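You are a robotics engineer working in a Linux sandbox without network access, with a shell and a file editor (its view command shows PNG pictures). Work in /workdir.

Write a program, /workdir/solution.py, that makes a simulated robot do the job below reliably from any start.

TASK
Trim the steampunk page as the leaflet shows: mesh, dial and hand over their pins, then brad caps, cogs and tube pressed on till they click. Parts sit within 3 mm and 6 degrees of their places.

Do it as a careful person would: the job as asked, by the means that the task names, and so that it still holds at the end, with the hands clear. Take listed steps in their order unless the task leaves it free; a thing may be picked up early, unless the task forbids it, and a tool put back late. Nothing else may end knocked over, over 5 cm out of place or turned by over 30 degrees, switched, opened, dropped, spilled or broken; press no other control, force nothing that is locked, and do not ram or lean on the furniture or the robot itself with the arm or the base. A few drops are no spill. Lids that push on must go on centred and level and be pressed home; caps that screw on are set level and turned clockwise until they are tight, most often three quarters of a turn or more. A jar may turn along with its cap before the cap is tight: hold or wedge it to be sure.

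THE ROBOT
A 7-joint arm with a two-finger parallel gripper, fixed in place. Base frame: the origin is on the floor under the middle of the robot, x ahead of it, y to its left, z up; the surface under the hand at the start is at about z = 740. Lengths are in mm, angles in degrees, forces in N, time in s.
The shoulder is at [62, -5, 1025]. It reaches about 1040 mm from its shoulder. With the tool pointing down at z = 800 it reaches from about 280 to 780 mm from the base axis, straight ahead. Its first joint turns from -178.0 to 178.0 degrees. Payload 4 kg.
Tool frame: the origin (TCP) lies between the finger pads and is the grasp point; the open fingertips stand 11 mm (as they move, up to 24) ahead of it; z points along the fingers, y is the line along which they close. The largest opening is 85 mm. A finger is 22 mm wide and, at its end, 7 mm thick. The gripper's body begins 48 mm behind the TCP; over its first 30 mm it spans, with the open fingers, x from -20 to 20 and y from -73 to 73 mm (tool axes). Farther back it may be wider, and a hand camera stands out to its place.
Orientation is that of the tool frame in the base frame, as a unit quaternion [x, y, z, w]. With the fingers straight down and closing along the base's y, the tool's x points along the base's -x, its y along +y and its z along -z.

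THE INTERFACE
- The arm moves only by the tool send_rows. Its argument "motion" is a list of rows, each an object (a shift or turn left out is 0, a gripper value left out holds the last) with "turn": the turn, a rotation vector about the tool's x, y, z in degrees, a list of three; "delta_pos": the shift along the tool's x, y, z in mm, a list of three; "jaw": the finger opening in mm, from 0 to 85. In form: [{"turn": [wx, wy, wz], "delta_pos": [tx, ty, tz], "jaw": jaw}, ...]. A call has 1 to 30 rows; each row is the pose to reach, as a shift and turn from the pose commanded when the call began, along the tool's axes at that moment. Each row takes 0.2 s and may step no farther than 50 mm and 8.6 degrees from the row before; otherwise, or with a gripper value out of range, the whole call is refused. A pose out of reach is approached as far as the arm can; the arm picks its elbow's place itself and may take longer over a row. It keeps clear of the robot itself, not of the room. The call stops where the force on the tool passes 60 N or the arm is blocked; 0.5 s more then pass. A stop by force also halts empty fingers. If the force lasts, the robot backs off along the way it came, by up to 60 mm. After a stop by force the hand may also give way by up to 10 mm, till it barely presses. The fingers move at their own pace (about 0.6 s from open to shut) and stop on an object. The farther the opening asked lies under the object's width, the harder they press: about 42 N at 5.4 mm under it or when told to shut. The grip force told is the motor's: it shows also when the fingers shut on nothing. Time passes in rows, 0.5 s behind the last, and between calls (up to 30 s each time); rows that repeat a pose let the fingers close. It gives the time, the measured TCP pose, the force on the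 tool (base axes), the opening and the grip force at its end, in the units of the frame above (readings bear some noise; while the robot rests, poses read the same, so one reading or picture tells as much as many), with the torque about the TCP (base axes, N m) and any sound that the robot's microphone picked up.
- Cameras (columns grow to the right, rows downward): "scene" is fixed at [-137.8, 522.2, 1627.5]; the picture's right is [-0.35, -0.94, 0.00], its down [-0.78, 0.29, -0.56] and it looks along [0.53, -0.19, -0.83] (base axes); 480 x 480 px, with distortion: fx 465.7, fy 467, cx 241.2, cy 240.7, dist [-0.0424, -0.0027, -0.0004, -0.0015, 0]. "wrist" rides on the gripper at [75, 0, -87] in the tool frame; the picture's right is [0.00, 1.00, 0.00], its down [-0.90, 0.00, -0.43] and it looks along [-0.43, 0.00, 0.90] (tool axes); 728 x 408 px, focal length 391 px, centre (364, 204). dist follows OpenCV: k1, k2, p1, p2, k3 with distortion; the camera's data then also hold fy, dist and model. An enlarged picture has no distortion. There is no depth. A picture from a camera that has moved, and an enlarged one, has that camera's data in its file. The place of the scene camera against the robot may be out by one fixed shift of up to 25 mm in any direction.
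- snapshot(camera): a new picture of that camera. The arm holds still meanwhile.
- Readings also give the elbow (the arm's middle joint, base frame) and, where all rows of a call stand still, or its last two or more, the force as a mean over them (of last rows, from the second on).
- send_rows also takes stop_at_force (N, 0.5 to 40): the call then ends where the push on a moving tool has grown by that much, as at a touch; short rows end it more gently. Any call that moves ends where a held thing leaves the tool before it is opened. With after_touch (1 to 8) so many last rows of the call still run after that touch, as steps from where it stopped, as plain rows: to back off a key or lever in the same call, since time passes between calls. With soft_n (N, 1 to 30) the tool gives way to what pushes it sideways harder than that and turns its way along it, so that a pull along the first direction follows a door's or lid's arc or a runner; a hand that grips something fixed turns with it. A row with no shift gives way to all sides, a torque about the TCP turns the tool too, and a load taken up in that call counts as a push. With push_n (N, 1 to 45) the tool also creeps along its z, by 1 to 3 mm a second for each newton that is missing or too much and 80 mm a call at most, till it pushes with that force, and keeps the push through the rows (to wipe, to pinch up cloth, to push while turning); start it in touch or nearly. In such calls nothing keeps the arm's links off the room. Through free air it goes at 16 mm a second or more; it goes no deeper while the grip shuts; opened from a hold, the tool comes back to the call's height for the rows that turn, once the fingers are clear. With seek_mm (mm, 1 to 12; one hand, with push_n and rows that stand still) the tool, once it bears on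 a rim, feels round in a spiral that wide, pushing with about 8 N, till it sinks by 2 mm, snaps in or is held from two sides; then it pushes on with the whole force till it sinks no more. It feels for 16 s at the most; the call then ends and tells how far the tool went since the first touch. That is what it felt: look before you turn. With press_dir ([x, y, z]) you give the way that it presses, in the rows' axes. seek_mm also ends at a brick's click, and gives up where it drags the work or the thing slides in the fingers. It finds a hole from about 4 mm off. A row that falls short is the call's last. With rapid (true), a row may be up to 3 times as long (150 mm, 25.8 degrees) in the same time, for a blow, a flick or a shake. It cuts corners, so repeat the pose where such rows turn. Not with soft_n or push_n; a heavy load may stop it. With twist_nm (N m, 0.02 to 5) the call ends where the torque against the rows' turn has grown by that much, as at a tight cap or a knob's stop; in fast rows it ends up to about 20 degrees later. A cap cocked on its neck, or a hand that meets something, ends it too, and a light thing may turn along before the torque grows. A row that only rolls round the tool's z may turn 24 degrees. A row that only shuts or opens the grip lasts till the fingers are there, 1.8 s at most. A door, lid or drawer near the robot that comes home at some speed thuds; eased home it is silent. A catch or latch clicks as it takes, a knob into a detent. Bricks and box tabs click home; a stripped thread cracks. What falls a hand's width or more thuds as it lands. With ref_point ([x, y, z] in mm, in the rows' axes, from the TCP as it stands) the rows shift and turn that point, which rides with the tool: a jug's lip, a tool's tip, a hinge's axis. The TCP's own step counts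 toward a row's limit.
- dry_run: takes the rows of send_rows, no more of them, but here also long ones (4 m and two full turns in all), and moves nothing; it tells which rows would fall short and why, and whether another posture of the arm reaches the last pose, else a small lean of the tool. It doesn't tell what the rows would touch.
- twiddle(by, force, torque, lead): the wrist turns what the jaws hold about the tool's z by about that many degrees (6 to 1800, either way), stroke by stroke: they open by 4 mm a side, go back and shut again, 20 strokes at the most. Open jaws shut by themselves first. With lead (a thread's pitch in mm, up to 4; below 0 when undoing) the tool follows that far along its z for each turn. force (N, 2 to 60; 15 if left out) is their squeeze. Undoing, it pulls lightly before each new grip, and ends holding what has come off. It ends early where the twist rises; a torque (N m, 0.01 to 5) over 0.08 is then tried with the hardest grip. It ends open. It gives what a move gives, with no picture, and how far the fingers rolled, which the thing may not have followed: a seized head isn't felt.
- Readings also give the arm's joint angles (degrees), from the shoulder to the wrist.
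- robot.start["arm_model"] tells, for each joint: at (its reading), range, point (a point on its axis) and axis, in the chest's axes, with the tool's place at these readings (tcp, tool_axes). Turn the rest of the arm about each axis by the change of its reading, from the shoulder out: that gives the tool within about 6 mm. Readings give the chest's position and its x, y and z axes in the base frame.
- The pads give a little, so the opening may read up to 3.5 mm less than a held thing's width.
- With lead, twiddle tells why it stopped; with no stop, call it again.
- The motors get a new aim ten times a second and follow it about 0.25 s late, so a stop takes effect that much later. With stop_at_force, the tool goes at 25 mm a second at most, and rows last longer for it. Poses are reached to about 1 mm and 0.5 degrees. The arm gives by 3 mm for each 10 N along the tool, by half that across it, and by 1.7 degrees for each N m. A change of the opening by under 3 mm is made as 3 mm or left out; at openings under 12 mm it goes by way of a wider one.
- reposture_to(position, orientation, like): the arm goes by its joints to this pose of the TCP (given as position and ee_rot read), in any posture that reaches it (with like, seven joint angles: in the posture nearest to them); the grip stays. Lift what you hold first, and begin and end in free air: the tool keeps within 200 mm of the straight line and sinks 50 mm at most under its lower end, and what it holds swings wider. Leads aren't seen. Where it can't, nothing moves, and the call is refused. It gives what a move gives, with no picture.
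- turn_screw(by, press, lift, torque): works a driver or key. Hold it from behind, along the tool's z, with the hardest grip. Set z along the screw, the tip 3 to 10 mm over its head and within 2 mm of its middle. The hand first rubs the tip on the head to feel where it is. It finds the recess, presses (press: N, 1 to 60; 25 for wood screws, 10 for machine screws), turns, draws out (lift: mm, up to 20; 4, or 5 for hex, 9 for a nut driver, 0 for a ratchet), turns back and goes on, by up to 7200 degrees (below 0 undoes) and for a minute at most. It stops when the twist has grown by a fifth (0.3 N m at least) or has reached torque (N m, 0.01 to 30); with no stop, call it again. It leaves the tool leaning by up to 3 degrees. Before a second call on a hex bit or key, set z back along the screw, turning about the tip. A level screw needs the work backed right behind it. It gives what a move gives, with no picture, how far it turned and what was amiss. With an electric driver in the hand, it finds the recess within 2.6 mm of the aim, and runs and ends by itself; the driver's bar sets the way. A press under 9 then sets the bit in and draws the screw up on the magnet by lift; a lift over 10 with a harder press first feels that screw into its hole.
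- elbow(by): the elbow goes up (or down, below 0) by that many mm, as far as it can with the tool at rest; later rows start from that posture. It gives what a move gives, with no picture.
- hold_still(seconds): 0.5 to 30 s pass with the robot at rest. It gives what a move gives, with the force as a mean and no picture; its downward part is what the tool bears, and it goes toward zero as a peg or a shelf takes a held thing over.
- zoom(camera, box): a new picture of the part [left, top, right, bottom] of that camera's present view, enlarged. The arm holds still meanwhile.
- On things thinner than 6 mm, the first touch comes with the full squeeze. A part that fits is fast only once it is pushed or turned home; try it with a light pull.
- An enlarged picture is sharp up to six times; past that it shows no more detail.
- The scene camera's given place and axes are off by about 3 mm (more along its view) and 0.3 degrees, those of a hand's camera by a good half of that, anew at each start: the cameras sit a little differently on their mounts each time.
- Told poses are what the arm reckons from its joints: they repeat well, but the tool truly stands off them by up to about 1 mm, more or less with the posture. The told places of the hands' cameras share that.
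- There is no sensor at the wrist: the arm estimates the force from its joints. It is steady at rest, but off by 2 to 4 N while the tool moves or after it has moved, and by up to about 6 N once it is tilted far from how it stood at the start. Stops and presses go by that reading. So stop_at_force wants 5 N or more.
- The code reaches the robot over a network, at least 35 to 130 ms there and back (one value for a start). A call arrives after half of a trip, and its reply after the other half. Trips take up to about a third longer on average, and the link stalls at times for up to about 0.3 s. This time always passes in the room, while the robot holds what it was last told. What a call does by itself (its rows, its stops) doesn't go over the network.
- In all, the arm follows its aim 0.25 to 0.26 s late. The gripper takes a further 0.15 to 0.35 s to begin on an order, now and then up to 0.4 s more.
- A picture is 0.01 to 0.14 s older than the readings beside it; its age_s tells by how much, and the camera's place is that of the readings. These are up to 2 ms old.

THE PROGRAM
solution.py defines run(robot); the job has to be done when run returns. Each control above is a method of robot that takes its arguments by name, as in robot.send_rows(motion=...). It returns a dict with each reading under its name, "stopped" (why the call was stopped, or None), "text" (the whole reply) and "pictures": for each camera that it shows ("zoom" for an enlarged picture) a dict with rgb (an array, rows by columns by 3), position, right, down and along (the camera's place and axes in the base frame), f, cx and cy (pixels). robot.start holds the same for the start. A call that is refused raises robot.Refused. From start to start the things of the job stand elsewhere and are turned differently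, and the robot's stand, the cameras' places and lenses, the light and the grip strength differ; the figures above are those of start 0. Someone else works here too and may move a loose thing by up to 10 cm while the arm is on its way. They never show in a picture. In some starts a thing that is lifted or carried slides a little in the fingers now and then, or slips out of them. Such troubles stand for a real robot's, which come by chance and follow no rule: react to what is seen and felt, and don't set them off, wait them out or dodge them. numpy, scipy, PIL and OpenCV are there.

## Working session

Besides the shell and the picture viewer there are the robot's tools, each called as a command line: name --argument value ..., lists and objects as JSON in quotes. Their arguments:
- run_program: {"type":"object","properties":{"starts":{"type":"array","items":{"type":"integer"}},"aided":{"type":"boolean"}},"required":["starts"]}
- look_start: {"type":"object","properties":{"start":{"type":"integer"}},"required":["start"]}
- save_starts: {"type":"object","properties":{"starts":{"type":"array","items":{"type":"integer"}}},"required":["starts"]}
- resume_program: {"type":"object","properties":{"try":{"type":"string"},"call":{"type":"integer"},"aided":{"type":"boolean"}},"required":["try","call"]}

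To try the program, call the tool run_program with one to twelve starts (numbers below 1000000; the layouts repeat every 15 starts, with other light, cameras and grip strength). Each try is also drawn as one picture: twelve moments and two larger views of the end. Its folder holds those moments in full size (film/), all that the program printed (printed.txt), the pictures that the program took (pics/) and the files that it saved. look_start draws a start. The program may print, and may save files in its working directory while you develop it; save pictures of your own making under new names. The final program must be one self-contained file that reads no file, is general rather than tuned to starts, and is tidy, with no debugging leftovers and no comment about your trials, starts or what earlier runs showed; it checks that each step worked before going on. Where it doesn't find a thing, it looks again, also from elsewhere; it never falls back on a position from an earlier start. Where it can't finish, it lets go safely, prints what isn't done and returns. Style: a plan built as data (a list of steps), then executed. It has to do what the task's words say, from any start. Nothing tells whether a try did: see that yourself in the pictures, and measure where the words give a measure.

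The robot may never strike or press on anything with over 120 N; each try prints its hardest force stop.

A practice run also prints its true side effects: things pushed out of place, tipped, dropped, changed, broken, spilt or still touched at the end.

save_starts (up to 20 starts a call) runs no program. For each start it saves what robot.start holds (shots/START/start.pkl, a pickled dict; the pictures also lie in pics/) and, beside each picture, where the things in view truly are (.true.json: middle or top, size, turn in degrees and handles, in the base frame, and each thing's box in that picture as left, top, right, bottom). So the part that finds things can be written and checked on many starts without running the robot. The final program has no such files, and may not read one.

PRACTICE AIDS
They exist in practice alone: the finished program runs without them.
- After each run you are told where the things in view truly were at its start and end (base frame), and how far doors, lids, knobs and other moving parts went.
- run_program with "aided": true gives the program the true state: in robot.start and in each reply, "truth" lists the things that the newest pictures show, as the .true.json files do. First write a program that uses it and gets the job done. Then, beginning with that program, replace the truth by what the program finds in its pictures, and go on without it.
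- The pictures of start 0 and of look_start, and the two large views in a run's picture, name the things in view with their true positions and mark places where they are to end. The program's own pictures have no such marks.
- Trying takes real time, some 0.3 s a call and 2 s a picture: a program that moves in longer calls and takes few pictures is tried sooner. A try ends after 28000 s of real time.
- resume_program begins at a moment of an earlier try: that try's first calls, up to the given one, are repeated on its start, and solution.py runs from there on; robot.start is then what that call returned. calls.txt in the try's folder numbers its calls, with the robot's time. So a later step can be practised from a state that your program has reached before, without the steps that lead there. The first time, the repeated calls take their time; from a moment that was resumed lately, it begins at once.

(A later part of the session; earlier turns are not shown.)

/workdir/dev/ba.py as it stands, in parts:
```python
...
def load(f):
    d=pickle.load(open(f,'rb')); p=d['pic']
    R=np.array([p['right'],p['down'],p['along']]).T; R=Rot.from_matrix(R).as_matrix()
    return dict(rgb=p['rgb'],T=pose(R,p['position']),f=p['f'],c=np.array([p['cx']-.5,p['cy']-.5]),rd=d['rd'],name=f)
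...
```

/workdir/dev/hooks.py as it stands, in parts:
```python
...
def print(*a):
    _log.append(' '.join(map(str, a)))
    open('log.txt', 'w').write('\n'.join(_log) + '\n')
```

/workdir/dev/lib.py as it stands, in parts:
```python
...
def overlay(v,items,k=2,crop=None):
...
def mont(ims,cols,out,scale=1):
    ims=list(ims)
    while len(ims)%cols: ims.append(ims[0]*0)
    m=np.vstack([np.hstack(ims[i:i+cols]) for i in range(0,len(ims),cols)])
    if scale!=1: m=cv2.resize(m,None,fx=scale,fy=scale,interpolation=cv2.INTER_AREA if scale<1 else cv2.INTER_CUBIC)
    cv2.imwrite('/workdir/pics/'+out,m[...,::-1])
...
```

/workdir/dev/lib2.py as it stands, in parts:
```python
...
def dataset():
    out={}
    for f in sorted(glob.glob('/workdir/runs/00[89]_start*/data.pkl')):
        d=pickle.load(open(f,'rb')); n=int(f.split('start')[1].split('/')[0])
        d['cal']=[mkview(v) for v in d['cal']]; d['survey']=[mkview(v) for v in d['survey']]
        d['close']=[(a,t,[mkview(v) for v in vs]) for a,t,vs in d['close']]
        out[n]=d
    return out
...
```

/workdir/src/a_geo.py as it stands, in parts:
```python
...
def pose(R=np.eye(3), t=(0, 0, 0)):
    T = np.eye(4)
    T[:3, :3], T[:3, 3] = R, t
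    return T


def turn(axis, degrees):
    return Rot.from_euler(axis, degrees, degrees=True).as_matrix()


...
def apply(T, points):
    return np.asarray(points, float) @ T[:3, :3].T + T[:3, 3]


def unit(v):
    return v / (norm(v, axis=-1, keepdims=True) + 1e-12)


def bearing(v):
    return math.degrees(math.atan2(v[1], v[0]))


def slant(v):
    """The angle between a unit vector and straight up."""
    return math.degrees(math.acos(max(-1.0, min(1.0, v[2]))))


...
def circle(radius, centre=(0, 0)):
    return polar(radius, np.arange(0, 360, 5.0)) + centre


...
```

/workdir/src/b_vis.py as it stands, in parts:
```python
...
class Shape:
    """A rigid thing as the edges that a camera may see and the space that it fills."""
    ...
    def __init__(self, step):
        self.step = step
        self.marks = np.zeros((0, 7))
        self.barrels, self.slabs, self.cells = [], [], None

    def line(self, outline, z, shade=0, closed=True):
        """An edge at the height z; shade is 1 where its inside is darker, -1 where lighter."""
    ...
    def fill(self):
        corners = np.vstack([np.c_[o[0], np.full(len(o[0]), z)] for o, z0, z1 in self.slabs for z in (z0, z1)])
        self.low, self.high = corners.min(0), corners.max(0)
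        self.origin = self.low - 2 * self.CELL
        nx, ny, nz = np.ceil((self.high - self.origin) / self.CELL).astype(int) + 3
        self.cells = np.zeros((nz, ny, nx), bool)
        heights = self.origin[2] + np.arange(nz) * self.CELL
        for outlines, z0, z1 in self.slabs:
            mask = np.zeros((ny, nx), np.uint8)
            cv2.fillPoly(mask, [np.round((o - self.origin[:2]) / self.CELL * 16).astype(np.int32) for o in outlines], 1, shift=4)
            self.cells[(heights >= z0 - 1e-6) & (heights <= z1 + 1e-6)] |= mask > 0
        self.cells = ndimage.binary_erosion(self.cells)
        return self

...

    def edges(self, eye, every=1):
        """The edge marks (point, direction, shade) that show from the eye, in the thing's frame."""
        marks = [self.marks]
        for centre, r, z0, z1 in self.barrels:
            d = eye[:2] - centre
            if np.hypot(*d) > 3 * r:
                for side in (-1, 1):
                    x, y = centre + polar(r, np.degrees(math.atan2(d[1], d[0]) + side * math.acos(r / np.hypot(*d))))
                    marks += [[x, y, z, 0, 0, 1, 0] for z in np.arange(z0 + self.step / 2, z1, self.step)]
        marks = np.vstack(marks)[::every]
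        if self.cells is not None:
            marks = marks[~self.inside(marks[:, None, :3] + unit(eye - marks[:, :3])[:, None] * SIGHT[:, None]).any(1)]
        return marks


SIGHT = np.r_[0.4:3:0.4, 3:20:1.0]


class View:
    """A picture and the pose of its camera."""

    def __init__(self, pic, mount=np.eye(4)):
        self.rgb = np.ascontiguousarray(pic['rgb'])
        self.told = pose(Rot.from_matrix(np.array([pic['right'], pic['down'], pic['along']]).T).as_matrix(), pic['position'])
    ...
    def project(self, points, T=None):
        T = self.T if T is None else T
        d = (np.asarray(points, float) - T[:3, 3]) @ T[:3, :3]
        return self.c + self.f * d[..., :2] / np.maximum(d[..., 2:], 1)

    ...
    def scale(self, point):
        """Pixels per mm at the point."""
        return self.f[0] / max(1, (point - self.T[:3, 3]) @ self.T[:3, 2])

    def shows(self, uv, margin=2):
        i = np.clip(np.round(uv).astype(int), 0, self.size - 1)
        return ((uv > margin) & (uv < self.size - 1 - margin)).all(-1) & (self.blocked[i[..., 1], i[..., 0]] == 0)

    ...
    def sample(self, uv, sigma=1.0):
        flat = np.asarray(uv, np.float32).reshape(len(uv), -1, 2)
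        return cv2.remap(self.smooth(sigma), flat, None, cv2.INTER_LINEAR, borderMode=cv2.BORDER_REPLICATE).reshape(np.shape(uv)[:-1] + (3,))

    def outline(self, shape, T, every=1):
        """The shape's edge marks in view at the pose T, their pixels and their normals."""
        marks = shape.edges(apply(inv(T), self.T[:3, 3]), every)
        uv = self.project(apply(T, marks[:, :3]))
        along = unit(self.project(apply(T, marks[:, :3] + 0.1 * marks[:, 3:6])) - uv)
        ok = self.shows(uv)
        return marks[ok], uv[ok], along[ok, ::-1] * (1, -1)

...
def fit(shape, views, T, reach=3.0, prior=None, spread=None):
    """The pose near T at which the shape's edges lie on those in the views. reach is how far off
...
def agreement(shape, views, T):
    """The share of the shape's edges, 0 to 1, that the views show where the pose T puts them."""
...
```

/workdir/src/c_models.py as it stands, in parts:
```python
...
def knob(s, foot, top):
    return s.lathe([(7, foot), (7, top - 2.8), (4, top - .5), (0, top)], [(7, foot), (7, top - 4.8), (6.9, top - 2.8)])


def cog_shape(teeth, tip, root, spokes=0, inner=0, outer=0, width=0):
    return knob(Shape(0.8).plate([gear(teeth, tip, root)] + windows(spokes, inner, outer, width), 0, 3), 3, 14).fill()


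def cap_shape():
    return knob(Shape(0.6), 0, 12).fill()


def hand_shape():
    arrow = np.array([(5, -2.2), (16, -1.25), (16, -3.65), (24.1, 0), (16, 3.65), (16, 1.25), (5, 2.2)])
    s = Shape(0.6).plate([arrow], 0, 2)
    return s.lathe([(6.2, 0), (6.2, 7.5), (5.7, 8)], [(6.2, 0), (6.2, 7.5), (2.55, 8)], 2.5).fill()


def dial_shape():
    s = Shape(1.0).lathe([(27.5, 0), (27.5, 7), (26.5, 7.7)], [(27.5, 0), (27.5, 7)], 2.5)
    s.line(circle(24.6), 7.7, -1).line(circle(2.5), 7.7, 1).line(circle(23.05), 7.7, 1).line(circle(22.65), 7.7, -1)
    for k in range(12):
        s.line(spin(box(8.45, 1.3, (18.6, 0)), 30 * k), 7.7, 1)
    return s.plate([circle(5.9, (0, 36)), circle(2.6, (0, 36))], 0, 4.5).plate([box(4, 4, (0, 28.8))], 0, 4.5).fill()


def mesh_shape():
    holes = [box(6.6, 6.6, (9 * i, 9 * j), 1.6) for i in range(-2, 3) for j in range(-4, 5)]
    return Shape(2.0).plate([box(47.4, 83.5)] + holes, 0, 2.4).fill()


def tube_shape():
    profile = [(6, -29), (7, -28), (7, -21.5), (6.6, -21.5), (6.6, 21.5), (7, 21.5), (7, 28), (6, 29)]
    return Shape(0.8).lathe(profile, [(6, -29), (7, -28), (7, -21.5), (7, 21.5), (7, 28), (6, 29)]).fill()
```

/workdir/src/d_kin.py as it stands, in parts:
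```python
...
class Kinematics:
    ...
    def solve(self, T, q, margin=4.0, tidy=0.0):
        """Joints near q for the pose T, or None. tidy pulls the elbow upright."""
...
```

View /workdir/pics/m0.png

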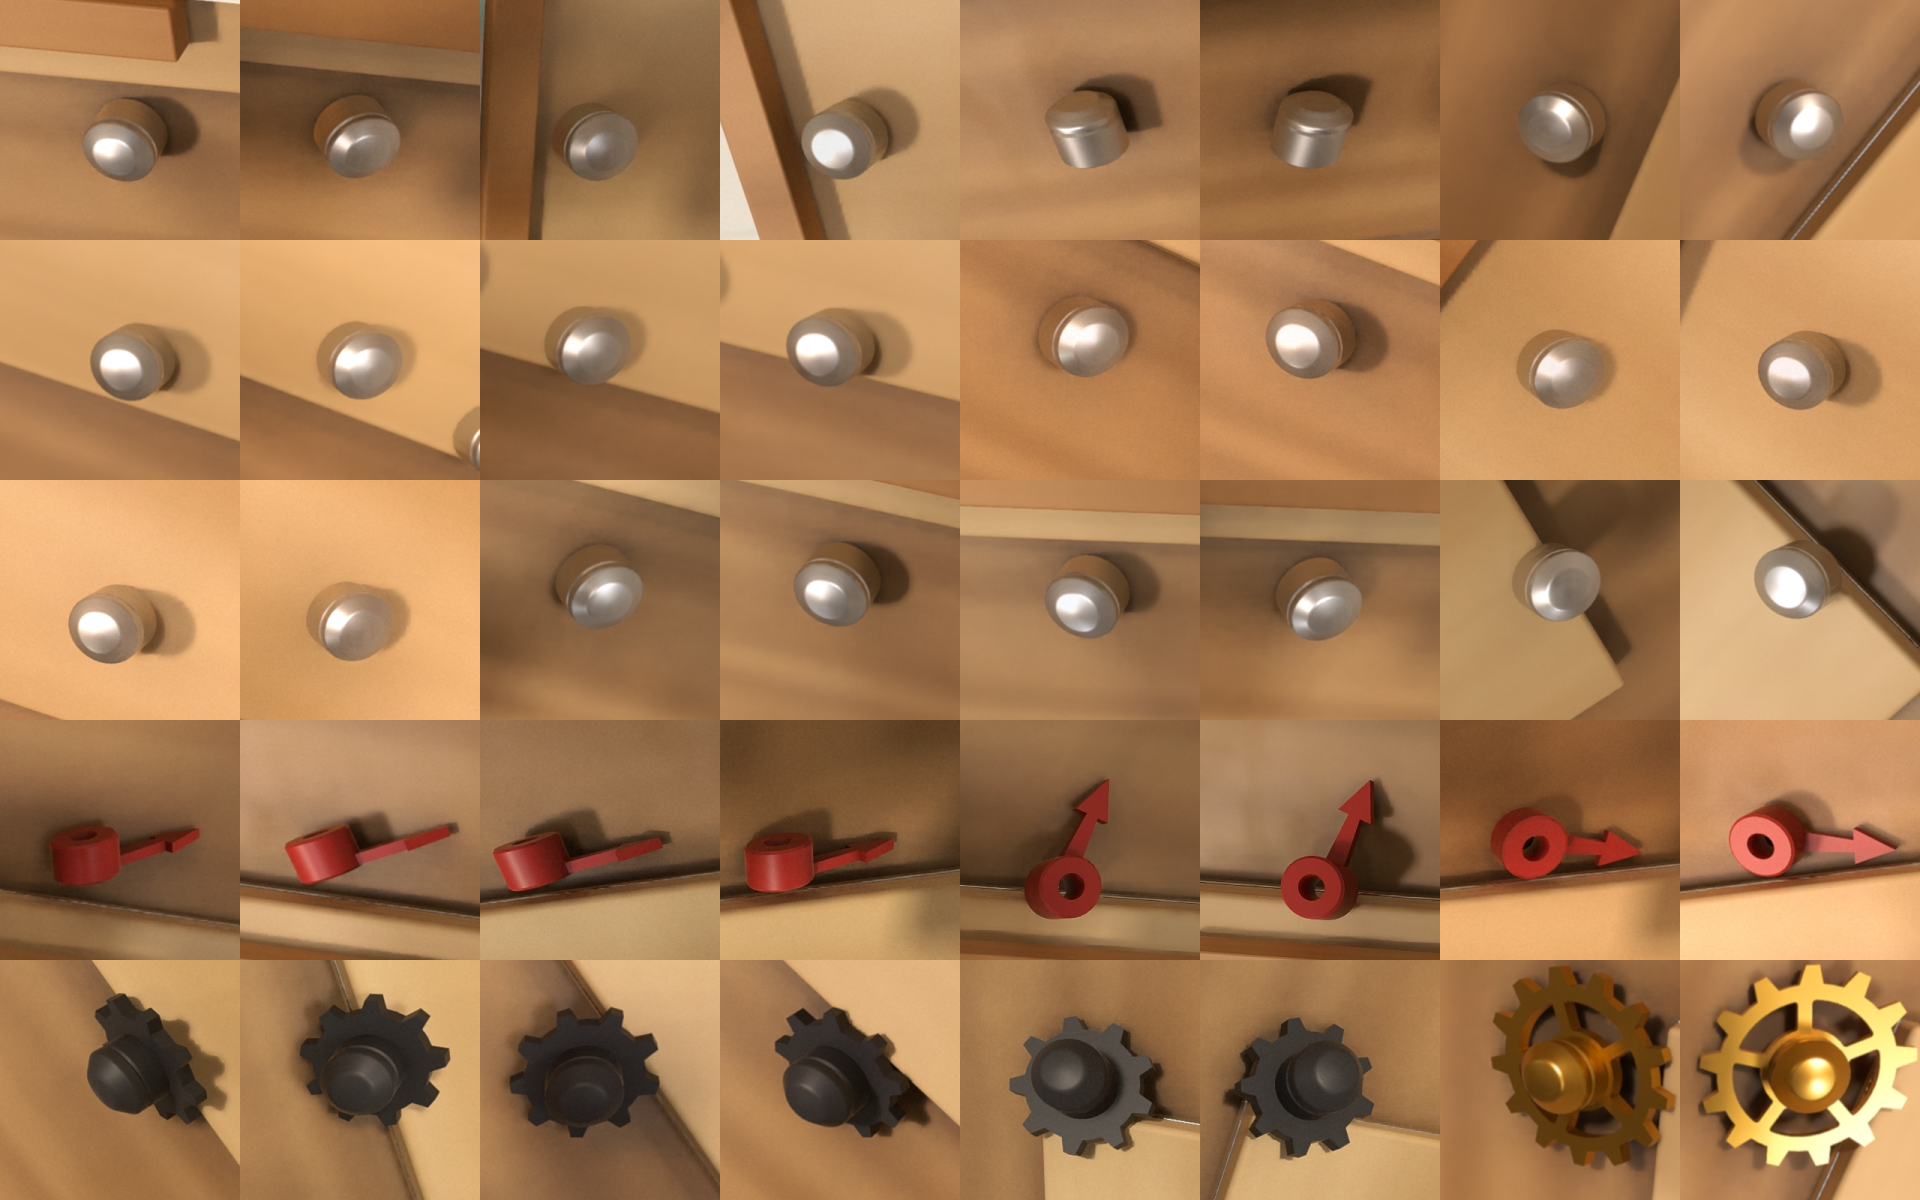

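```bash
cd /workdir; python - <<'E'
p='/workdir/src/b_vis.py'
s=open(p).read()
s=s.replace("""        self.barrels, self.slabs, self.cells = [], [], None
""","""        self.barrels, self.slabs, self.cells = [], [], None
        self.middle, self.sketches = np.zeros(3), {}
""")
s=s.replace("""        self.origin = self.low - 2 * self.CELL
""","""        self.middle = (self.low + self.high) / 2
        self.radius = norm(corners - self.middle, axis=1).max()
        self.origin = self.low - 2 * self.CELL
""")
s=s.replace("""        return marks


SIGHT""","""        return marks

    def sketch(self, eye):
        \"\"\"A sample of the edge marks that show from about that direction.\"\"\"
        key = tuple(np.round(4 * unit(eye - self.middle)))
        if key not in self.sketches:
            self.sketches[key] = np.random.default_rng(0).permutation(self.edges(self.middle + 200 * unit(np.array(key))))[:160]
        return self.sketches[key]


SIGHT""")
s=s.replace("def edges(self, eye, every=1):","def edges(self, eye):").replace("np.vstack(marks)[::every]","np.vstack(marks)").replace("def outline(self, shape, T, every=1):","def outline(self, shape, T):").replace("self.T[:3, 3]), every)","self.T[:3, 3]))")
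s+='''class Chart:
    """A view redrawn from above round a point, as how clearly an edge of each direction shows."""
    BINS = 12

    def __init__(self, view, centre, radius, reach, cell):
        self.eye, self.centre, self.cell = view.T[:3, 3], centre, cell
        self.n, self.m = math.ceil(1.3 * radius / cell), math.ceil(reach / cell)
        axis = np.arange(-2 * (self.n + self.m), 2 * (self.n + self.m) + 1) * cell / 2
        uv = view.project(centre + np.stack(np.meshgrid(axis, axis, 0, indexing='ij'), -1)[:, :, 0])
        tone = np.sqrt(view.sample(uv, max(0.6, round(0.3 * cell * view.scale(centre), 1))) + 8)
        gx, gy = np.gradient(tone, axis=(0, 1))
        xx, yy, xy = (gx * gx).sum(-1), (gy * gy).sum(-1), (gx * gy).sum(-1)
        weight = cv2.erode(view.shows(uv).astype(np.uint8), None) / (xx + yy + 0.015)
        a, b = (cv2.GaussianBlur(f * weight, (0, 0), 1.2)[::2, ::2] for f in (xx - yy, 2 * xy))
        angles = np.arange(self.BINS)[:, None, None] * 2 * np.pi / self.BINS
        response = -(a * np.cos(angles) + b * np.sin(angles)).astype(np.float32)
        self.patches = np.lib.stride_tricks.sliding_window_view(response, (2 * self.m + 1,) * 2, axis=(1, 2))

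    def flatten(self, p):
        return (self.eye + (p - self.eye) * (self.centre[2] - self.eye[2]) / (p[:, 2:] - self.eye[2]) - self.centre)[:, :2]

    def best(self, shape, T):
        """The best score of the shape when shifted from the pose T, and where its middle then seems to be."""
        marks = shape.sketch((self.eye - T[:3, 3]) @ T[:3, :3])
        p = self.flatten(apply(T, marks[:, :3]))
        d = self.flatten(apply(T, marks[:, :3] + marks[:, 3:6])) - p
        bins = np.round(np.arctan2(d[:, 1], d[:, 0]) / np.pi * self.BINS).astype(int) % self.BINS
        i = np.clip(np.round(p / self.cell).astype(int) + self.n, 0, 2 * self.n)
        score = self.patches[bins, i[:, 0], i[:, 1]].sum(0) / max(len(p), 1)
        k = np.unravel_index(score.argmax(), score.shape)
        return score[k], self.centre + np.r_[np.array(k) - self.m, 0] * self.cell


def search(shape, charts, attitudes):
    """For each attitude the score and the pose at which the shape suits the charts best; best first."""
    found = []
    for R in attitudes:
        scores, spots = zip(*(c.best(shape, pose(R, c.centre - R @ shape.middle)) for c in charts))
        middle, apart = spots[0], 0
        if len(charts) > 1:
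            across = [np.eye(3) - np.outer(ray, ray) for ray in (unit(s - c.eye) for s, c in zip(spots, charts))]
            middle = np.linalg.solve(sum(across), sum(A @ s for A, s in zip(across, spots)))
            apart = norm(across[0] @ (middle - spots[0])) + max(0, abs(middle[2] - spots[0][2]) - 12)
        found.append((np.mean(scores) - 0.03 * apart, pose(R, middle - R @ shape.middle)))
    return sorted(found, key=lambda f: -f[0])


'''
open(p,'w').write(s)
p='/workdir/src/c_models.py'
s=open(p).read()
s+='''class Kind:
    """A kind of part. period: the turn after which it looks the same (0 if round); rest: how it
    lies on a flat top; tumbled: other ways it can lie; lean: how far it can tilt on an edge."""

    def __init__(self, name, shape, period, lean, rest=np.eye(3), tumbled=()):
        self.name, self.shape, self.period, self.lean, self.rest, self.tumbled = name, shape, period, lean, rest, tumbled

    def attitudes(self, rest, lean, coarse=1.0):
        """The ways it may lie like that, tilted by up to lean."""
        step = coarse * min(15, math.degrees(1.9 / self.shape.radius) if self.period else 15, 110 / self.shape.radius ** 0.8)
        full = self.period if abs(rest[2, 2]) > 0.5 else 180 if self.shape.low[2] < 0 else 360
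        yaws = np.linspace(0, full, max(1, math.ceil(full / step)), endpoint=False)
        grid = np.arange(-(lean // (1.8 * step)), lean // (1.8 * step) + 1) * 1.8 * step
        tilts = [(a, b, 0) for a in grid for b in grid if math.hypot(a, b) <= lean + 1]
        return [R @ turn('z', yaw) @ rest for R in Rot.from_rotvec(tilts, degrees=True).as_matrix() for yaw in yaws]


def make_kinds():
    side, over = turn('x', 90), turn('x', 180)
    return {k.name: k for k in (
        Kind('mesh', mesh_shape(), 180, 16),
        Kind('dial', dial_shape(), 360, 24),
        Kind('hand', hand_shape(), 360, 45, tumbled=(side, side.T, over)),
        Kind('cap', cap_shape(), 0, 45, tumbled=(side, over)),
        Kind('large cog', cog_shape(18, 27, 23.55, 6, 8, 19.65, 3.3), 60, 30),
        Kind('middle cog', cog_shape(13, 20, 16.55, 5, 8, 13.6, 2.6), 360, 42),
        Kind('small cog', cog_shape(9, 14, 11.25), 40, 55),
        Kind('tube', tube_shape(), 0, 28, rest=turn('y', 90)))}


'''
s=s.replace("    return knob(Shape(0.6), 0, 12).fill()","    return knob(Shape(0.6).line(circle(2.5), 0).line(circle(3.9), 11.55), 0, 12).fill()")
open(p,'w').write(s)
E
cat >> dev/lib2.py <<'E'
NAMES={'patch':'mesh','dial':'dial','watch hand':'hand','brad':'cap','large':'large cog','middle':'middle cog','small':'small cog','tube':'tube'}
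def kname(n):
    for k,v in NAMES.items():
        if k in n: return v
def nearest_truth(a,t,vs):
    c=[x for x in t if kname(x['name'])==kname(a)]
    if not c: return None
    return min(c,key=lambda x:norm(vs[0].project(np.array(x['centre']))-vs[0].size/2))
E
cat > dev/t7.py <<'E'
exec(open('/workdir/dev/lib2.py').read())
D=dataset(); K=make_kinds(); rng=np.random.default_rng(1)
for k in K.values(): print(k.name,round(k.shape.radius,1),len(k.attitudes(k.rest,0)),len(k.attitudes(k.rest,k.lean)),[len(k.attitudes(r,20)) for r in k.tumbled])
res={}
for n,d in D.items():
    for i,(a,t,vs) in enumerate(d['close']):
        k=K[kname(a)]
        if sys.argv[1:] and k.name.split()[0] not in sys.argv[1:]: continue
        tr=nearest_truth(a,t,vs)
        if tr is None: continue
        c=np.array(tr['centre'])+rng.uniform(-4,4,3)
        ch=[Chart(v,c,k.shape.radius,9,.7) for v in vs]
        out=''; t0=time.time(); allf=[]
        for att in [k.attitudes(k.rest,0),k.attitudes(k.rest,k.lean) if k.name!='mesh' and (tr['tilt']>0 or n<12) else []]+[k.attitudes(r,20) for r in k.tumbled]:
            if not att: continue
            f=search(k.shape,ch,att)
            c=[(agreement(k.shape,vs,T),T) for T in (fit(k.shape,vs,T,1.6) for s,T in f[:3])]
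            ag,T=max(c,key=lambda x:x[0]); allf.append((ag,T))
            out+=' | %.2f %.2f tilt%3.0f'%(f[0][0],ag,slant((T[:3,:3]@k.rest.T)[:,2]) if k.name!='tube' else abs(90-slant(T[:3,2])))
        ag,T=max(allf,key=lambda x:x[0]); res[n,i]=T
        print(k.name,n,'true',tr['tilt'],apply(T,k.shape.middle)-tr['centre'],'%4.0f'%((bearing(T[:3,2 if k.name=='tube' else 0])-tr['yaw']+180)%360-180),out,'%.1fs'%(time.time()-t0))
pickle.dump(res,open('dev/res_%s.pkl'%'_'.join(sys.argv[1:]),'wb'))
E
export OMP_NUM_THREADS=1; python dev/t7.py cap hand tube > /tmp/a.txt & python dev/t7.py mesh dial large middle small > /tmp/b.txt; wait; head -8 /tmp/a.txt; tail -n +9 /tmp/a.txt | sort -s -k1,1;  tail -n +9 /tmp/b.txt | sort -s -k1,1
```

```text
mesh 48.0 80 3600 []
dial 34.9 116 7076 []
hand 15.7 52 2340 [468, 468, 468]
cap 9.2 1 9 [24, 1]
large cog 27.9 16 976 []
middle cog 21.3 71 4899 []
small cog 15.8 6 414 []
tube 29.6 25 325 []
cap 11 true 0 [-0.19 -0.7   0.31]  -48  | 0.59 0.62 tilt  1 | 0.59 0.62 tilt  1 | 0.32 0.34 tilt 92 | 0.54 0.57 tilt178 0.2s
cap 11 true 0 [ 0.05 -0.24 -0.06] -110  | 0.59 0.64 tilt  3 | 0.59 0.64 tilt  3 | 0.29 0.35 tilt 86 | 0.54 0.64 tilt178 0.2s
cap 11 true 87 [ 0.39  0.28 -0.57]    7  | 0.39 0.29 tilt  3 | 0.40 0.37 tilt 26 | 0.30 0.63 tilt 86 | 0.44 0.36 tilt172 0.2s
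cap 14 true 0 [ 0.21 -0.78 -4.46]  -95  | 0.56 0.52 tilt  1 | 0.32 0.26 tilt 90 | 0.58 0.54 tilt178 0.1s
cap 14 true 0 [ 0.07 -0.46 -0.03]  -68  | 0.64 0.61 tilt  3 | 0.36 0.31 tilt 96 | 0.60 0.53 tilt177 0.1s
cap 14 true 0 [ 0.06 -0.55  0.65] -117  | 0.52 0.51 tilt  3 | 0.35 0.27 tilt 99 | 0.49 0.49 tilt177 0.1s
cap 5 true 0 [0.16 0.94 0.37]  132  | 0.54 0.66 tilt  1 | 0.54 0.66 tilt  1 | 0.37 0.40 tilt 93 | 0.50 0.59 tilt176 0.2s
cap 5 true 0 [0.44 1.02 0.02] -130  | 0.55 0.77 tilt  0 | 0.55 0.77 tilt  0 | 0.27 0.35 tilt 97 | 0.47 0.71 tilt178 0.2s
cap 5 true 0 [ 0.36  0.72 -0.01]  -93  | 0.53 0.59 tilt  1 | 0.53 0.59 tilt  1 | 0.26 0.34 tilt 86 | 0.44 0.51 tilt178 0.2s
cap 9 true 0 [-0.65  0.6  -0.05]  -33  | 0.52 0.65 tilt  3 | 0.52 0.65 tilt  3 | 0.30 0.30 tilt 90 | 0.53 0.53 tilt179 0.2s
cap 9 true 0 [-0.02  0.79 -0.26]  171  | 0.52 0.67 tilt  2 | 0.52 0.67 tilt  2 | 0.30 0.35 tilt 89 | 0.52 0.46 tilt175 0.2s
cap 9 true 0 [-0.39  1.05  0.16] -118  | 0.59 0.66 tilt  1 | 0.59 0.66 tilt  1 | 0.33 0.36 tilt 92 | 0.57 0.66 tilt174 0.2s
cap 15 true 0 [ 0.38 -0.15 -4.68]   10  | 0.61 0.54 tilt  2 | 0.29 0.31 tilt 92 | 0.58 0.57 tilt174 0.1s
cap 15 true 0 [ 0.77 -0.05 -0.32]    3  | 0.55 0.64 tilt  2 | 0.25 0.28 tilt 92 | 0.49 0.61 tilt178 0.1s
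cap 15 true 0 [ 1.21 -0.7  -0.53]   87  | 0.57 0.77 tilt  1 | 0.24 0.34 tilt 90 | 0.51 0.64 tilt175 0.1s
cap 16 true 0 [ 0.84  0.53 -0.39]  -69  | 0.55 0.69 tilt  2 | 0.29 0.30 tilt 91 | 0.53 0.57 tilt176 0.1s
cap 16 true 0 [0.14 0.07 0.02]  103  | 0.57 0.64 tilt  1 | 0.26 0.30 tilt 97 | 0.48 0.55 tilt176 0.1s
cap 16 true 0 [ 0.47 -0.16 -0.29]  131  | 0.58 0.75 tilt  0 | 0.23 0.30 tilt 89 | 0.47 0.63 tilt176 0.1s
cap 17 true 0 [-0.09  0.24 -3.57] -137  | 0.54 0.60 tilt  4 | 0.28 0.33 tilt 86 | 0.53 0.63 tilt178 0.1s
cap 17 true 0 [-0.34  0.33 -0.06]  176  | 0.55 0.63 tilt  1 | 0.26 0.30 tilt 90 | 0.55 0.62 tilt179 0.1s
cap 17 true 0 [-0.4   0.27  0.35] -136  | 0.54 0.73 tilt  1 | 0.25 0.27 tilt 93 | 0.45 0.66 tilt177 0.1s
cap 18 true 0 [0.1  0.16 0.1 ] -124  | 0.62 0.82 tilt  0 | 0.32 0.41 tilt 94 | 0.59 0.69 tilt178 0.1s
cap 18 true 0 [-0.44  0.77  0.13]  -65  | 0.55 0.68 tilt  2 | 0.33 0.37 tilt 89 | 0.52 0.63 tilt179 0.1s
cap 18 true 0 [-0.77  0.1  -3.45]   73  | 0.57 0.64 tilt  2 | 0.30 0.35 tilt 92 | 0.54 0.67 tilt177 0.1s
cap 19 true 0 [ 0.1  -0.11 -0.76]   41  | 0.55 0.60 tilt  2 | 0.31 0.31 tilt 91 | 0.58 0.52 tilt178 0.1s
cap 19 true 0 [-0.76  0.5  -4.21] -115  | 0.57 0.54 tilt  2 | 0.30 0.28 tilt 94 | 0.55 0.62 tilt177 0.1s
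cap 19 true 0 [ 0.47  0.16 -0.3 ]  -90  | 0.54 0.66 tilt  1 | 0.24 0.26 tilt 92 | 0.41 0.60 tilt175 0.1s
cap 21 true 0 [-0.1   0.06  0.97]  -88  | 0.58 0.68 tilt  1 | 0.33 0.40 tilt 95 | 0.57 0.66 tilt179 0.2s
cap 21 true 0 [-0.39  0.2  -3.14]  147  | 0.56 0.61 tilt  3 | 0.31 0.38 tilt 91 | 0.52 0.63 tilt174 0.1s
cap 21 true 0 [-0.03 -0.21 -2.87] -179  | 0.57 0.67 tilt  2 | 0.26 0.34 tilt 95 | 0.45 0.70 tilt180 0.1s
cap 22 true 0 [-0.26 -0.49 -3.22] -132  | 0.51 0.65 tilt  2 | 0.26 0.37 tilt 95 | 0.50 0.66 tilt178 0.1s
cap 22 true 0 [ 0.05 -0.41  0.5 ]   -4  | 0.55 0.72 tilt  1 | 0.24 0.32 tilt 87 | 0.55 0.66 tilt177 0.1s
cap 22 true 0 [ 0.42 -0.14  0.56]  116  | 0.53 0.72 tilt  0 | 0.25 0.35 tilt 87 | 0.53 0.62 tilt179 0.1s
cap 23 true 0 [ 1.03  0.1  -3.55]  161  | 0.55 0.67 tilt  3 | 0.30 0.35 tilt 91 | 0.51 0.67 tilt179 0.1s
cap 23 true 0 [0.16 0.63 0.31]   60  | 0.59 0.66 tilt  2 | 0.32 0.33 tilt 92 | 0.58 0.60 tilt178 0.1s
cap 23 true 0 [ 0.26 -0.08 -0.04] -148  | 0.60 0.75 tilt  1 | 0.30 0.33 tilt 92 | 0.55 0.53 tilt177 0.1s
cap 25 true 0 [-0.57 -0.36 -0.07]  111  | 0.52 0.69 tilt  4 | 0.27 0.35 tilt 89 | 0.52 0.57 tilt176 0.1s
cap 25 true 0 [-0.45 -0.43  0.07]   -0  | 0.55 0.65 tilt  1 | 0.30 0.37 tilt 89 | 0.52 0.65 tilt177 0.1s
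cap 25 true 0 [-0.5  -0.23 -0.64]  117  | 0.52 0.68 tilt  2 | 0.24 0.37 tilt 91 | 0.46 0.62 tilt177 0.1s
cap 27 true 0 [-0.05  0.03 -0.1 ] -125  | 0.59 0.76 tilt  2 | 0.26 0.31 tilt 90 | 0.54 0.61 tilt177 0.1s
cap 27 true 0 [ 0.35 -0.12  0.05]   33  | 0.60 0.74 tilt  1 | 0.27 0.32 tilt 93 | 0.56 0.66 tilt175 0.1s
cap 27 true 0 [ 0.59 -0.29 -0.22]   26  | 0.59 0.70 tilt  2 | 0.31 0.34 tilt 96 | 0.52 0.56 tilt178 0.1s
cap 28 true 0 [-0.77 -0.07 -3.74] -151  | 0.57 0.58 tilt  4 | 0.31 0.41 tilt 95 | 0.56 0.62 tilt179 0.1s
cap 28 true 0 [-0.99 -0.31  0.27]  153  | 0.59 0.61 tilt  2 | 0.32 0.34 tilt 96 | 0.57 0.58 tilt177 0.1s
cap 28 true 0 [-1.36 -0.31  0.15]  153  | 0.54 0.60 tilt  1 | 0.35 0.35 tilt 86 | 0.50 0.56 tilt176 0.1s
hand 11 true 90 [ 0.19 -0.35 -0.83]    0  | 0.37 0.39 tilt 11 | 0.45 0.36 tilt 22 | 0.44 0.47 tilt 90 | 0.52 0.73 tilt 91 | 0.43 0.36 tilt158 1.8s
hand 14 true 0 [ 0.1  -0.39  0.11]   -0  | 0.70 0.95 tilt  1 | 0.36 0.25 tilt 99 | 0.44 0.40 tilt 93 | 0.53 0.59 tilt178 0.8s
hand 5 true 90 [-9.19  1.57 -0.7 ]  176  | 0.38 0.39 tilt  6 | 0.43 0.41 tilt 28 | 0.64 0.73 tilt104 | 0.69 0.65 tilt101 | 0.45 0.43 tilt164 1.7s
hand 9 true 0 [-0.52  0.54  0.  ]    0  | 0.66 0.94 tilt  1 | 0.66 0.95 tilt  1 | 0.30 0.37 tilt110 | 0.32 0.34 tilt114 | 0.50 0.60 tilt179 1.7s
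hand 15 true 0 [ 1.08 -0.24 -0.04]    0  | 0.66 0.88 tilt  1 | 0.32 0.32 tilt 87 | 0.36 0.36 tilt104 | 0.54 0.57 tilt167 0.8s
hand 16 true 0 [ 0.48 -0.7   0.13]    1  | 0.64 0.79 tilt  1 | 0.32 0.33 tilt 72 | 0.39 0.32 tilt 91 | 0.55 0.61 tilt166 0.8s
hand 17 true 0 [-0.81  0.85  0.42]    0  | 0.59 0.96 tilt  1 | 0.55 0.50 tilt 77 | 0.53 0.61 tilt 73 | 0.46 0.52 tilt165 0.8s
hand 18 true 0 [-0.38 -0.07  0.31]    0  | 0.68 0.96 tilt  1 | 0.39 0.49 tilt 99 | 0.32 0.46 tilt 66 | 0.56 0.54 tilt165 0.8s
hand 19 true 0 [ 0.08  0.19 -0.28]   -1  | 0.70 0.88 tilt  2 | 0.30 0.36 tilt112 | 0.30 0.33 tilt107 | 0.57 0.56 tilt179 0.8s
hand 21 true 0 [-0.11  0.35  0.41]    1  | 0.66 0.79 tilt  1 | 0.45 0.56 tilt 90 | 0.48 0.52 tilt 88 | 0.50 0.56 tilt170 0.8s
hand 22 true 0 [-0.38 -0.17  0.34]   -0  | 0.59 0.95 tilt  1 | 0.42 0.38 tilt107 | 0.41 0.41 tilt100 | 0.49 0.55 tilt180 0.8s
hand 23 true 0 [0.33 0.09 0.5 ]    1  | 0.69 0.78 tilt  2 | 0.29 0.23 tilt 83 | 0.36 0.29 tilt104 | 0.61 0.60 tilt164 0.8s
hand 25 true 0 [-0.08 -0.47 -0.04]   -0  | 0.63 0.96 tilt  1 | 0.33 0.44 tilt 72 | 0.27 0.46 tilt109 | 0.50 0.65 tilt176 0.8s
hand 27 true 22 [ 0.52 -0.15 -0.3 ]    0  | 0.43 0.80 tilt 19 | 0.56 0.91 tilt 21 | 0.72 0.62 tilt114 | 0.60 0.58 tilt114 | 0.51 0.62 tilt157 1.7s
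hand 28 true 0 [-10.73   0.38  -9.47] -168  | 0.65 0.59 tilt  1 | 0.65 0.71 tilt105 | 0.63 0.62 tilt 78 | 0.54 0.55 tilt167 0.8s
tube 11 true 11 [ 0.28 -0.52 -0.11]   -0  | 0.44 0.80 tilt  1 | 0.47 0.81 tilt  0 0.4s
tube 14 true 89 [ 0.04  0.01 -0.52]    1  | 0.47 0.37 tilt  1 | 0.59 0.61 tilt  9 0.3s
tube 5 true 0 [-0.54  1.4  -0.03]   -1  | 0.51 0.49 tilt  0 | 0.51 0.48 tilt  1 0.4s
tube 9 true 95 [-1.05  0.34 -0.29] -180  | 0.50 0.73 tilt  0 | 0.53 0.76 tilt  0 0.3s
tube 15 true 11 [-0.06 -0.23 -0.91]    0  | 0.43 0.71 tilt  1 | 0.45 0.71 tilt  1 0.3s
tube 16 true 0 [ 0.97  0.25 -0.27] -180  | 0.57 0.69 tilt  0 0.1s
tube 17 true 87 [ 0.11 -0.3  -0.38] -180  | 0.60 0.80 tilt  1 | 0.60 0.80 tilt  1 0.3s
tube 18 true 15 [-0.83  0.14  0.37] -179  | 0.47 0.53 tilt  6 | 0.51 0.76 tilt  9 0.3s
tube 19 true 11 [-0.45  0.79 -0.7 ]  180  | 0.51 0.80 tilt  0 | 0.51 0.80 tilt  0 0.4s
tube 21 true 0 [-0.03 -0.31  0.27] -180  | 0.44 0.86 tilt  1 0.1s
tube 22 true 0 [ 0.18  0.23 -0.35]  179  | 0.41 0.65 tilt  1 0.1s
tube 23 true 39 [0.2  0.39 0.58]  180  | 0.33 0.34 tilt  0 | 0.64 0.85 tilt 16 0.3s
tube 25 true 0 [-0.22 -0.51 -0.31] -180  | 0.49 0.87 tilt  0 0.1s
tube 27 true 19 [-0.34  0.26  0.61]  180  | 0.34 0.46 tilt  6 | 0.55 0.82 tilt 11 0.3s
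tube 28 true 34 [ 0.01 -0.65 -2.29]   -2  | 0.55 0.45 tilt  3 | 0.55 0.45 tilt  3 0.4s
dial 11 true 0 [0.27 0.11 0.01]    0  | 0.63 0.81 tilt  0 | 0.64 0.81 tilt  0 3.0s
dial 14 true 0 [-0.48 -0.45 -0.13]    0  | 0.70 0.80 tilt  1 0.2s
dial 5 true 0 [-0.07  0.57  0.31]   -0  | 0.66 0.81 tilt  0 | 0.66 0.81 tilt  0 2.8s
dial 9 true 0 [-0.16  0.99 -0.24]    0  | 0.67 0.87 tilt  0 | 0.67 0.87 tilt  0 2.9s
dial 15 true 15 [ 0.37 -0.3  -0.27]    0  | 0.46 0.36 tilt  5 | 0.74 0.87 tilt 15 3.0s
dial 16 true 0 [ 0.62  0.36 -0.13]    0  | 0.64 0.81 tilt  0 0.2s
dial 17 true 0 [0.21 0.32 0.09]   -0  | 0.67 0.88 tilt  0 0.2s
dial 18 true 15 [-0.54  0.85  0.34]   -0  | 0.50 0.38 tilt  4 | 0.66 0.86 tilt 15 2.8s
dial 19 true 17 [ 0.47 -0.18 -0.52]    0  | 0.48 0.32 tilt  5 | 0.67 0.85 tilt 17 2.7s
dial 21 true 0 [-0.52 -0.03  0.73]    0  | 0.54 0.87 tilt  0 0.2s
dial 22 true 12 [-0.34 -0.4   0.39]   -0  | 0.52 0.82 tilt 12 | 0.63 0.91 tilt 12 3.1s
dial 23 true 0 [-0.34  0.17  0.19]    0  | 0.63 0.85 tilt  0 0.2s
dial 25 true 19 [ 4.47 -5.49 -1.95]  -60  | 0.43 0.34 tilt  5 | 0.58 0.87 tilt 19 2.9s
dial 27 true 15 [ 1.02  0.9  -0.21]    0  | 0.46 0.33 tilt  4 | 0.64 0.90 tilt 15 3.0s
dial 28 true 0 [-0.92 -0.06  0.13]   -0  | 0.58 0.79 tilt  0 0.2s
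large cog 11 true 14 [ 0.56 -0.27 -0.47]   59  | 0.34 0.52 tilt 10 | 0.53 0.83 tilt 14 0.9s
large cog 14 true 0 [ 0.22  0.41 -0.1 ]    0  | 0.58 0.80 tilt  0 0.2s
large cog 5 true 0 [-0.76  1.05 -0.05]  120  | 0.49 0.73 tilt  0 | 0.49 0.77 tilt  0 0.8s
large cog 9 true 0 [-1.08 -0.01 -0.25]  180  | 0.55 0.74 tilt  0 | 0.55 0.75 tilt  1 0.8s
large cog 15 true 0 [ 0.32  0.39 -0.76]  -60  | 0.52 0.87 tilt  0 0.2s
large cog 16 true 0 [ 0.28  0.37 -0.55]  120  | 0.49 0.80 tilt  0 0.2s
large cog 17 true 0 [ 0.04  0.24 -0.18]  -60  | 0.52 0.82 tilt  0 0.2s
large cog 18 true 0 [-0.46  0.09 -0.41]   60  | 0.50 0.90 tilt  0 0.2s
large cog 19 true 0 [ 0.63  0.   -0.47]    0  | 0.62 0.60 tilt  0 0.2s
large cog 21 true 0 [0.21 0.06 0.32]  180  | 0.52 0.87 tilt  0 0.2s
large cog 22 true 18 [ 0.53 -0.49 -0.81] -119  | 0.30 0.33 tilt  5 | 0.44 0.84 tilt 18 0.8s
large cog 23 true 13 [ 0.36  0.35 -0.62] -119  | 0.34 0.39 tilt  4 | 0.44 0.68 tilt 13 0.8s
large cog 25 true 0 [-0.13 -0.64 -0.39]    0  | 0.50 0.85 tilt  0 0.2s
large cog 27 true 12 [ 0.29  0.07 -0.2 ]   59  | 0.34 0.43 tilt  5 | 0.48 0.88 tilt 12 0.8s
large cog 28 true 17 [-0.61 -0.38 -0.28]  -62  | 0.29 0.27 tilt  3 | 0.40 0.84 tilt 17 0.8s
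mesh 11 true 0 [ 0.19 -0.34 -0.02]  180  | 0.56 0.81 tilt  0 0.3s
mesh 14 true 0 [ 0.11 -0.54 -0.69] -180  | 0.51 0.73 tilt  1 0.2s
mesh 5 true 0 [-1.11  0.78 -0.12]  180  | 0.51 0.79 tilt  0 0.2s
mesh 9 true 0 [-1.13  0.46 -0.7 ]  180  | 0.52 0.83 tilt  0 0.2s
mesh 15 true 0 [-0.05  0.57 -0.05]  180  | 0.49 0.80 tilt  0 0.2s
mesh 16 true 0 [ 0.78  0.38 -0.92] -180  | 0.51 0.81 tilt  0 0.2s
mesh 17 true 0 [ 0.05 -0.02 -0.18] -180  | 0.57 0.83 tilt  0 0.2s
mesh 18 true 0 [-0.8   0.58 -0.21]  180  | 0.56 0.84 tilt  0 0.2s
mesh 19 true 0 [-0.34  0.33 -0.93]  180  | 0.57 0.82 tilt  0 0.2s
mesh 21 true 0 [ 0.04  0.05 -0.4 ] -180  | 0.50 0.83 tilt  0 0.2s
mesh 22 true 0 [ 0.05 -0.26 -0.2 ]  180  | 0.47 0.82 tilt  0 0.2s
mesh 23 true 0 [-0.44  0.94 -0.16] -180  | 0.53 0.81 tilt  0 0.2s
mesh 25 true 0 [-0.14 -0.59 -0.49]  180  | 0.50 0.84 tilt  0 0.2s
mesh 27 true 0 [ 0.4   0.06 -0.22]  180  | 0.56 0.82 tilt  0 0.2s
mesh 28 true 0 [-0.76 -0.35 -0.5 ] -180  | 0.57 0.82 tilt  0 0.2s
middle cog 11 true 0 [-0.05 -0.46 -0.14]    0  | 0.57 0.87 tilt  0 | 0.57 0.87 tilt  0 2.2s
middle cog 14 true 15 [-0.14 -0.37 -0.35]    0  | 0.34 0.75 tilt 15 | 0.55 0.74 tilt 15 2.0s
middle cog 5 true 19 [-0.77  1.03 -0.42]    0  | 0.29 0.37 tilt  6 | 0.43 0.83 tilt 19 2.0s
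middle cog 9 true 0 [-1.34  0.7  -0.36]    0  | 0.52 0.85 tilt  0 | 0.52 0.85 tilt  0 2.1s
middle cog 15 true 0 [ 0.1  -0.19 -0.74]    0  | 0.49 0.83 tilt  0 0.2s
middle cog 16 true 0 [-0.06  0.66 -0.56]    0  | 0.50 0.73 tilt  0 0.2s
middle cog 17 true 17 [ 0.35 -0.06 -0.13]   -0  | 0.37 0.39 tilt  6 | 0.55 0.91 tilt 17 1.9s
middle cog 18 true 0 [-0.11  0.24  0.2 ]    0  | 0.53 0.88 tilt  0 0.2s
middle cog 19 true 0 [-0.35  0.5  -0.47]   -0  | 0.51 0.62 tilt  0 0.2s
middle cog 21 true 0 [-0.42 -0.54  0.11]    0  | 0.52 0.88 tilt  0 0.2s
middle cog 22 true 0 [ 0.33 -0.12  0.2 ]    0  | 0.49 0.87 tilt  0 0.2s
middle cog 23 true 0 [ 0.12  0.2  -0.38]  139  | 0.50 0.76 tilt  0 0.2s
middle cog 25 true 0 [-0.18 -0.59 -0.42] -138  | 0.51 0.78 tilt  0 0.2s
middle cog 27 true 0 [-0.26 -0.33 -0.13]    0  | 0.57 0.78 tilt  0 0.2s
middle cog 28 true 0 [-0.26  0.17 -0.37]    1  | 0.59 0.87 tilt  0 0.2s
small cog 11 true 23 [ 0.52 -0.15 -0.25]  -77  | 0.29 0.33 tilt  6 | 0.46 0.69 tilt 23 0.4s
small cog 14 true 0 [-0.2   0.26  0.1 ]  -40  | 0.57 0.57 tilt  1 0.1s
small cog 5 true 29 [-0.99  0.68  0.57] -161  | 0.32 0.31 tilt  4 | 0.48 0.68 tilt 29 0.4s
small cog 9 true 41 [-0.73  1.29 -1.06]  -52  | 0.21 0.28 tilt  2 | 0.33 0.59 tilt 39 0.4s
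small cog 15 true 0 [ 0.15  0.52 -0.99]  -40  | 0.57 0.76 tilt  0 0.1s
small cog 16 true 26 [ 0.33  0.36 -0.11]  158  | 0.27 0.25 tilt  7 | 0.43 0.63 tilt 25 0.3s
small cog 17 true 0 [-0.22  0.39 -0.18] -119  | 0.55 0.80 tilt  0 0.1s
small cog 18 true 29 [-0.49  0.55 -0.51]   38  | 0.30 0.35 tilt  1 | 0.49 0.78 tilt 29 0.3s
small cog 19 true 0 [-0.03  0.53 -0.8 ]   40  | 0.55 0.60 tilt  2 0.1s
small cog 21 true 23 [-0.64 -0.42 -0.91] -118  | 0.30 0.44 tilt  7 | 0.50 0.78 tilt 23 0.3s
small cog 22 true 0 [-0.05  0.08 -0.08]   40  | 0.45 0.68 tilt  0 0.1s
small cog 23 true 24 [-0.27  0.49 -0.23]  161  | 0.32 0.33 tilt  9 | 0.44 0.74 tilt 24 0.3s
small cog 25 true 0 [-0.31 -0.3  -0.63] -160  | 0.54 0.82 tilt  0 0.1s
small cog 27 true 0 [0.42 0.29 0.  ]    0  | 0.58 0.77 tilt  0 0.1s
small cog 28 true 0 [-0.51 -0.15 -0.24]   80  | 0.56 0.59 tilt  0 0.1s
```

```bash
cd /workdir; cat > dev/t8.py <<'E'
exec(open('/workdir/dev/lib2.py').read())
D=dataset(); K=make_kinds(); res=pickle.load(open('dev/res_cap_hand_tube.pkl','rb')); ims=[]
def crop(v,T,k,h,sc,ov):
    c=apply(T,k.shape.middle); im=overlay(v,[(k.shape,T)] if ov else [],sc,(c,h)); return im
for n,key,j in ((11,'brad',2),(18,'brad',0),(14,'tube',0),(28,'tube',0),(5,'tube',0)):
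    i=[i for i,c in enumerate(D[n]['close']) if key in c[0]][j]; a,t,vs=D[n]['close'][i]; k=K[kname(a)]
    sc=3 if key=='brad' else 1.3
    for v in vs: ims+=[crop(v,res[n,i],k,200,sc,0),crop(v,res[n,i],k,200,sc,1)]
mont(ims,4,'m0.png')
E
python dev/t8.py
```

```text
(no output)
```

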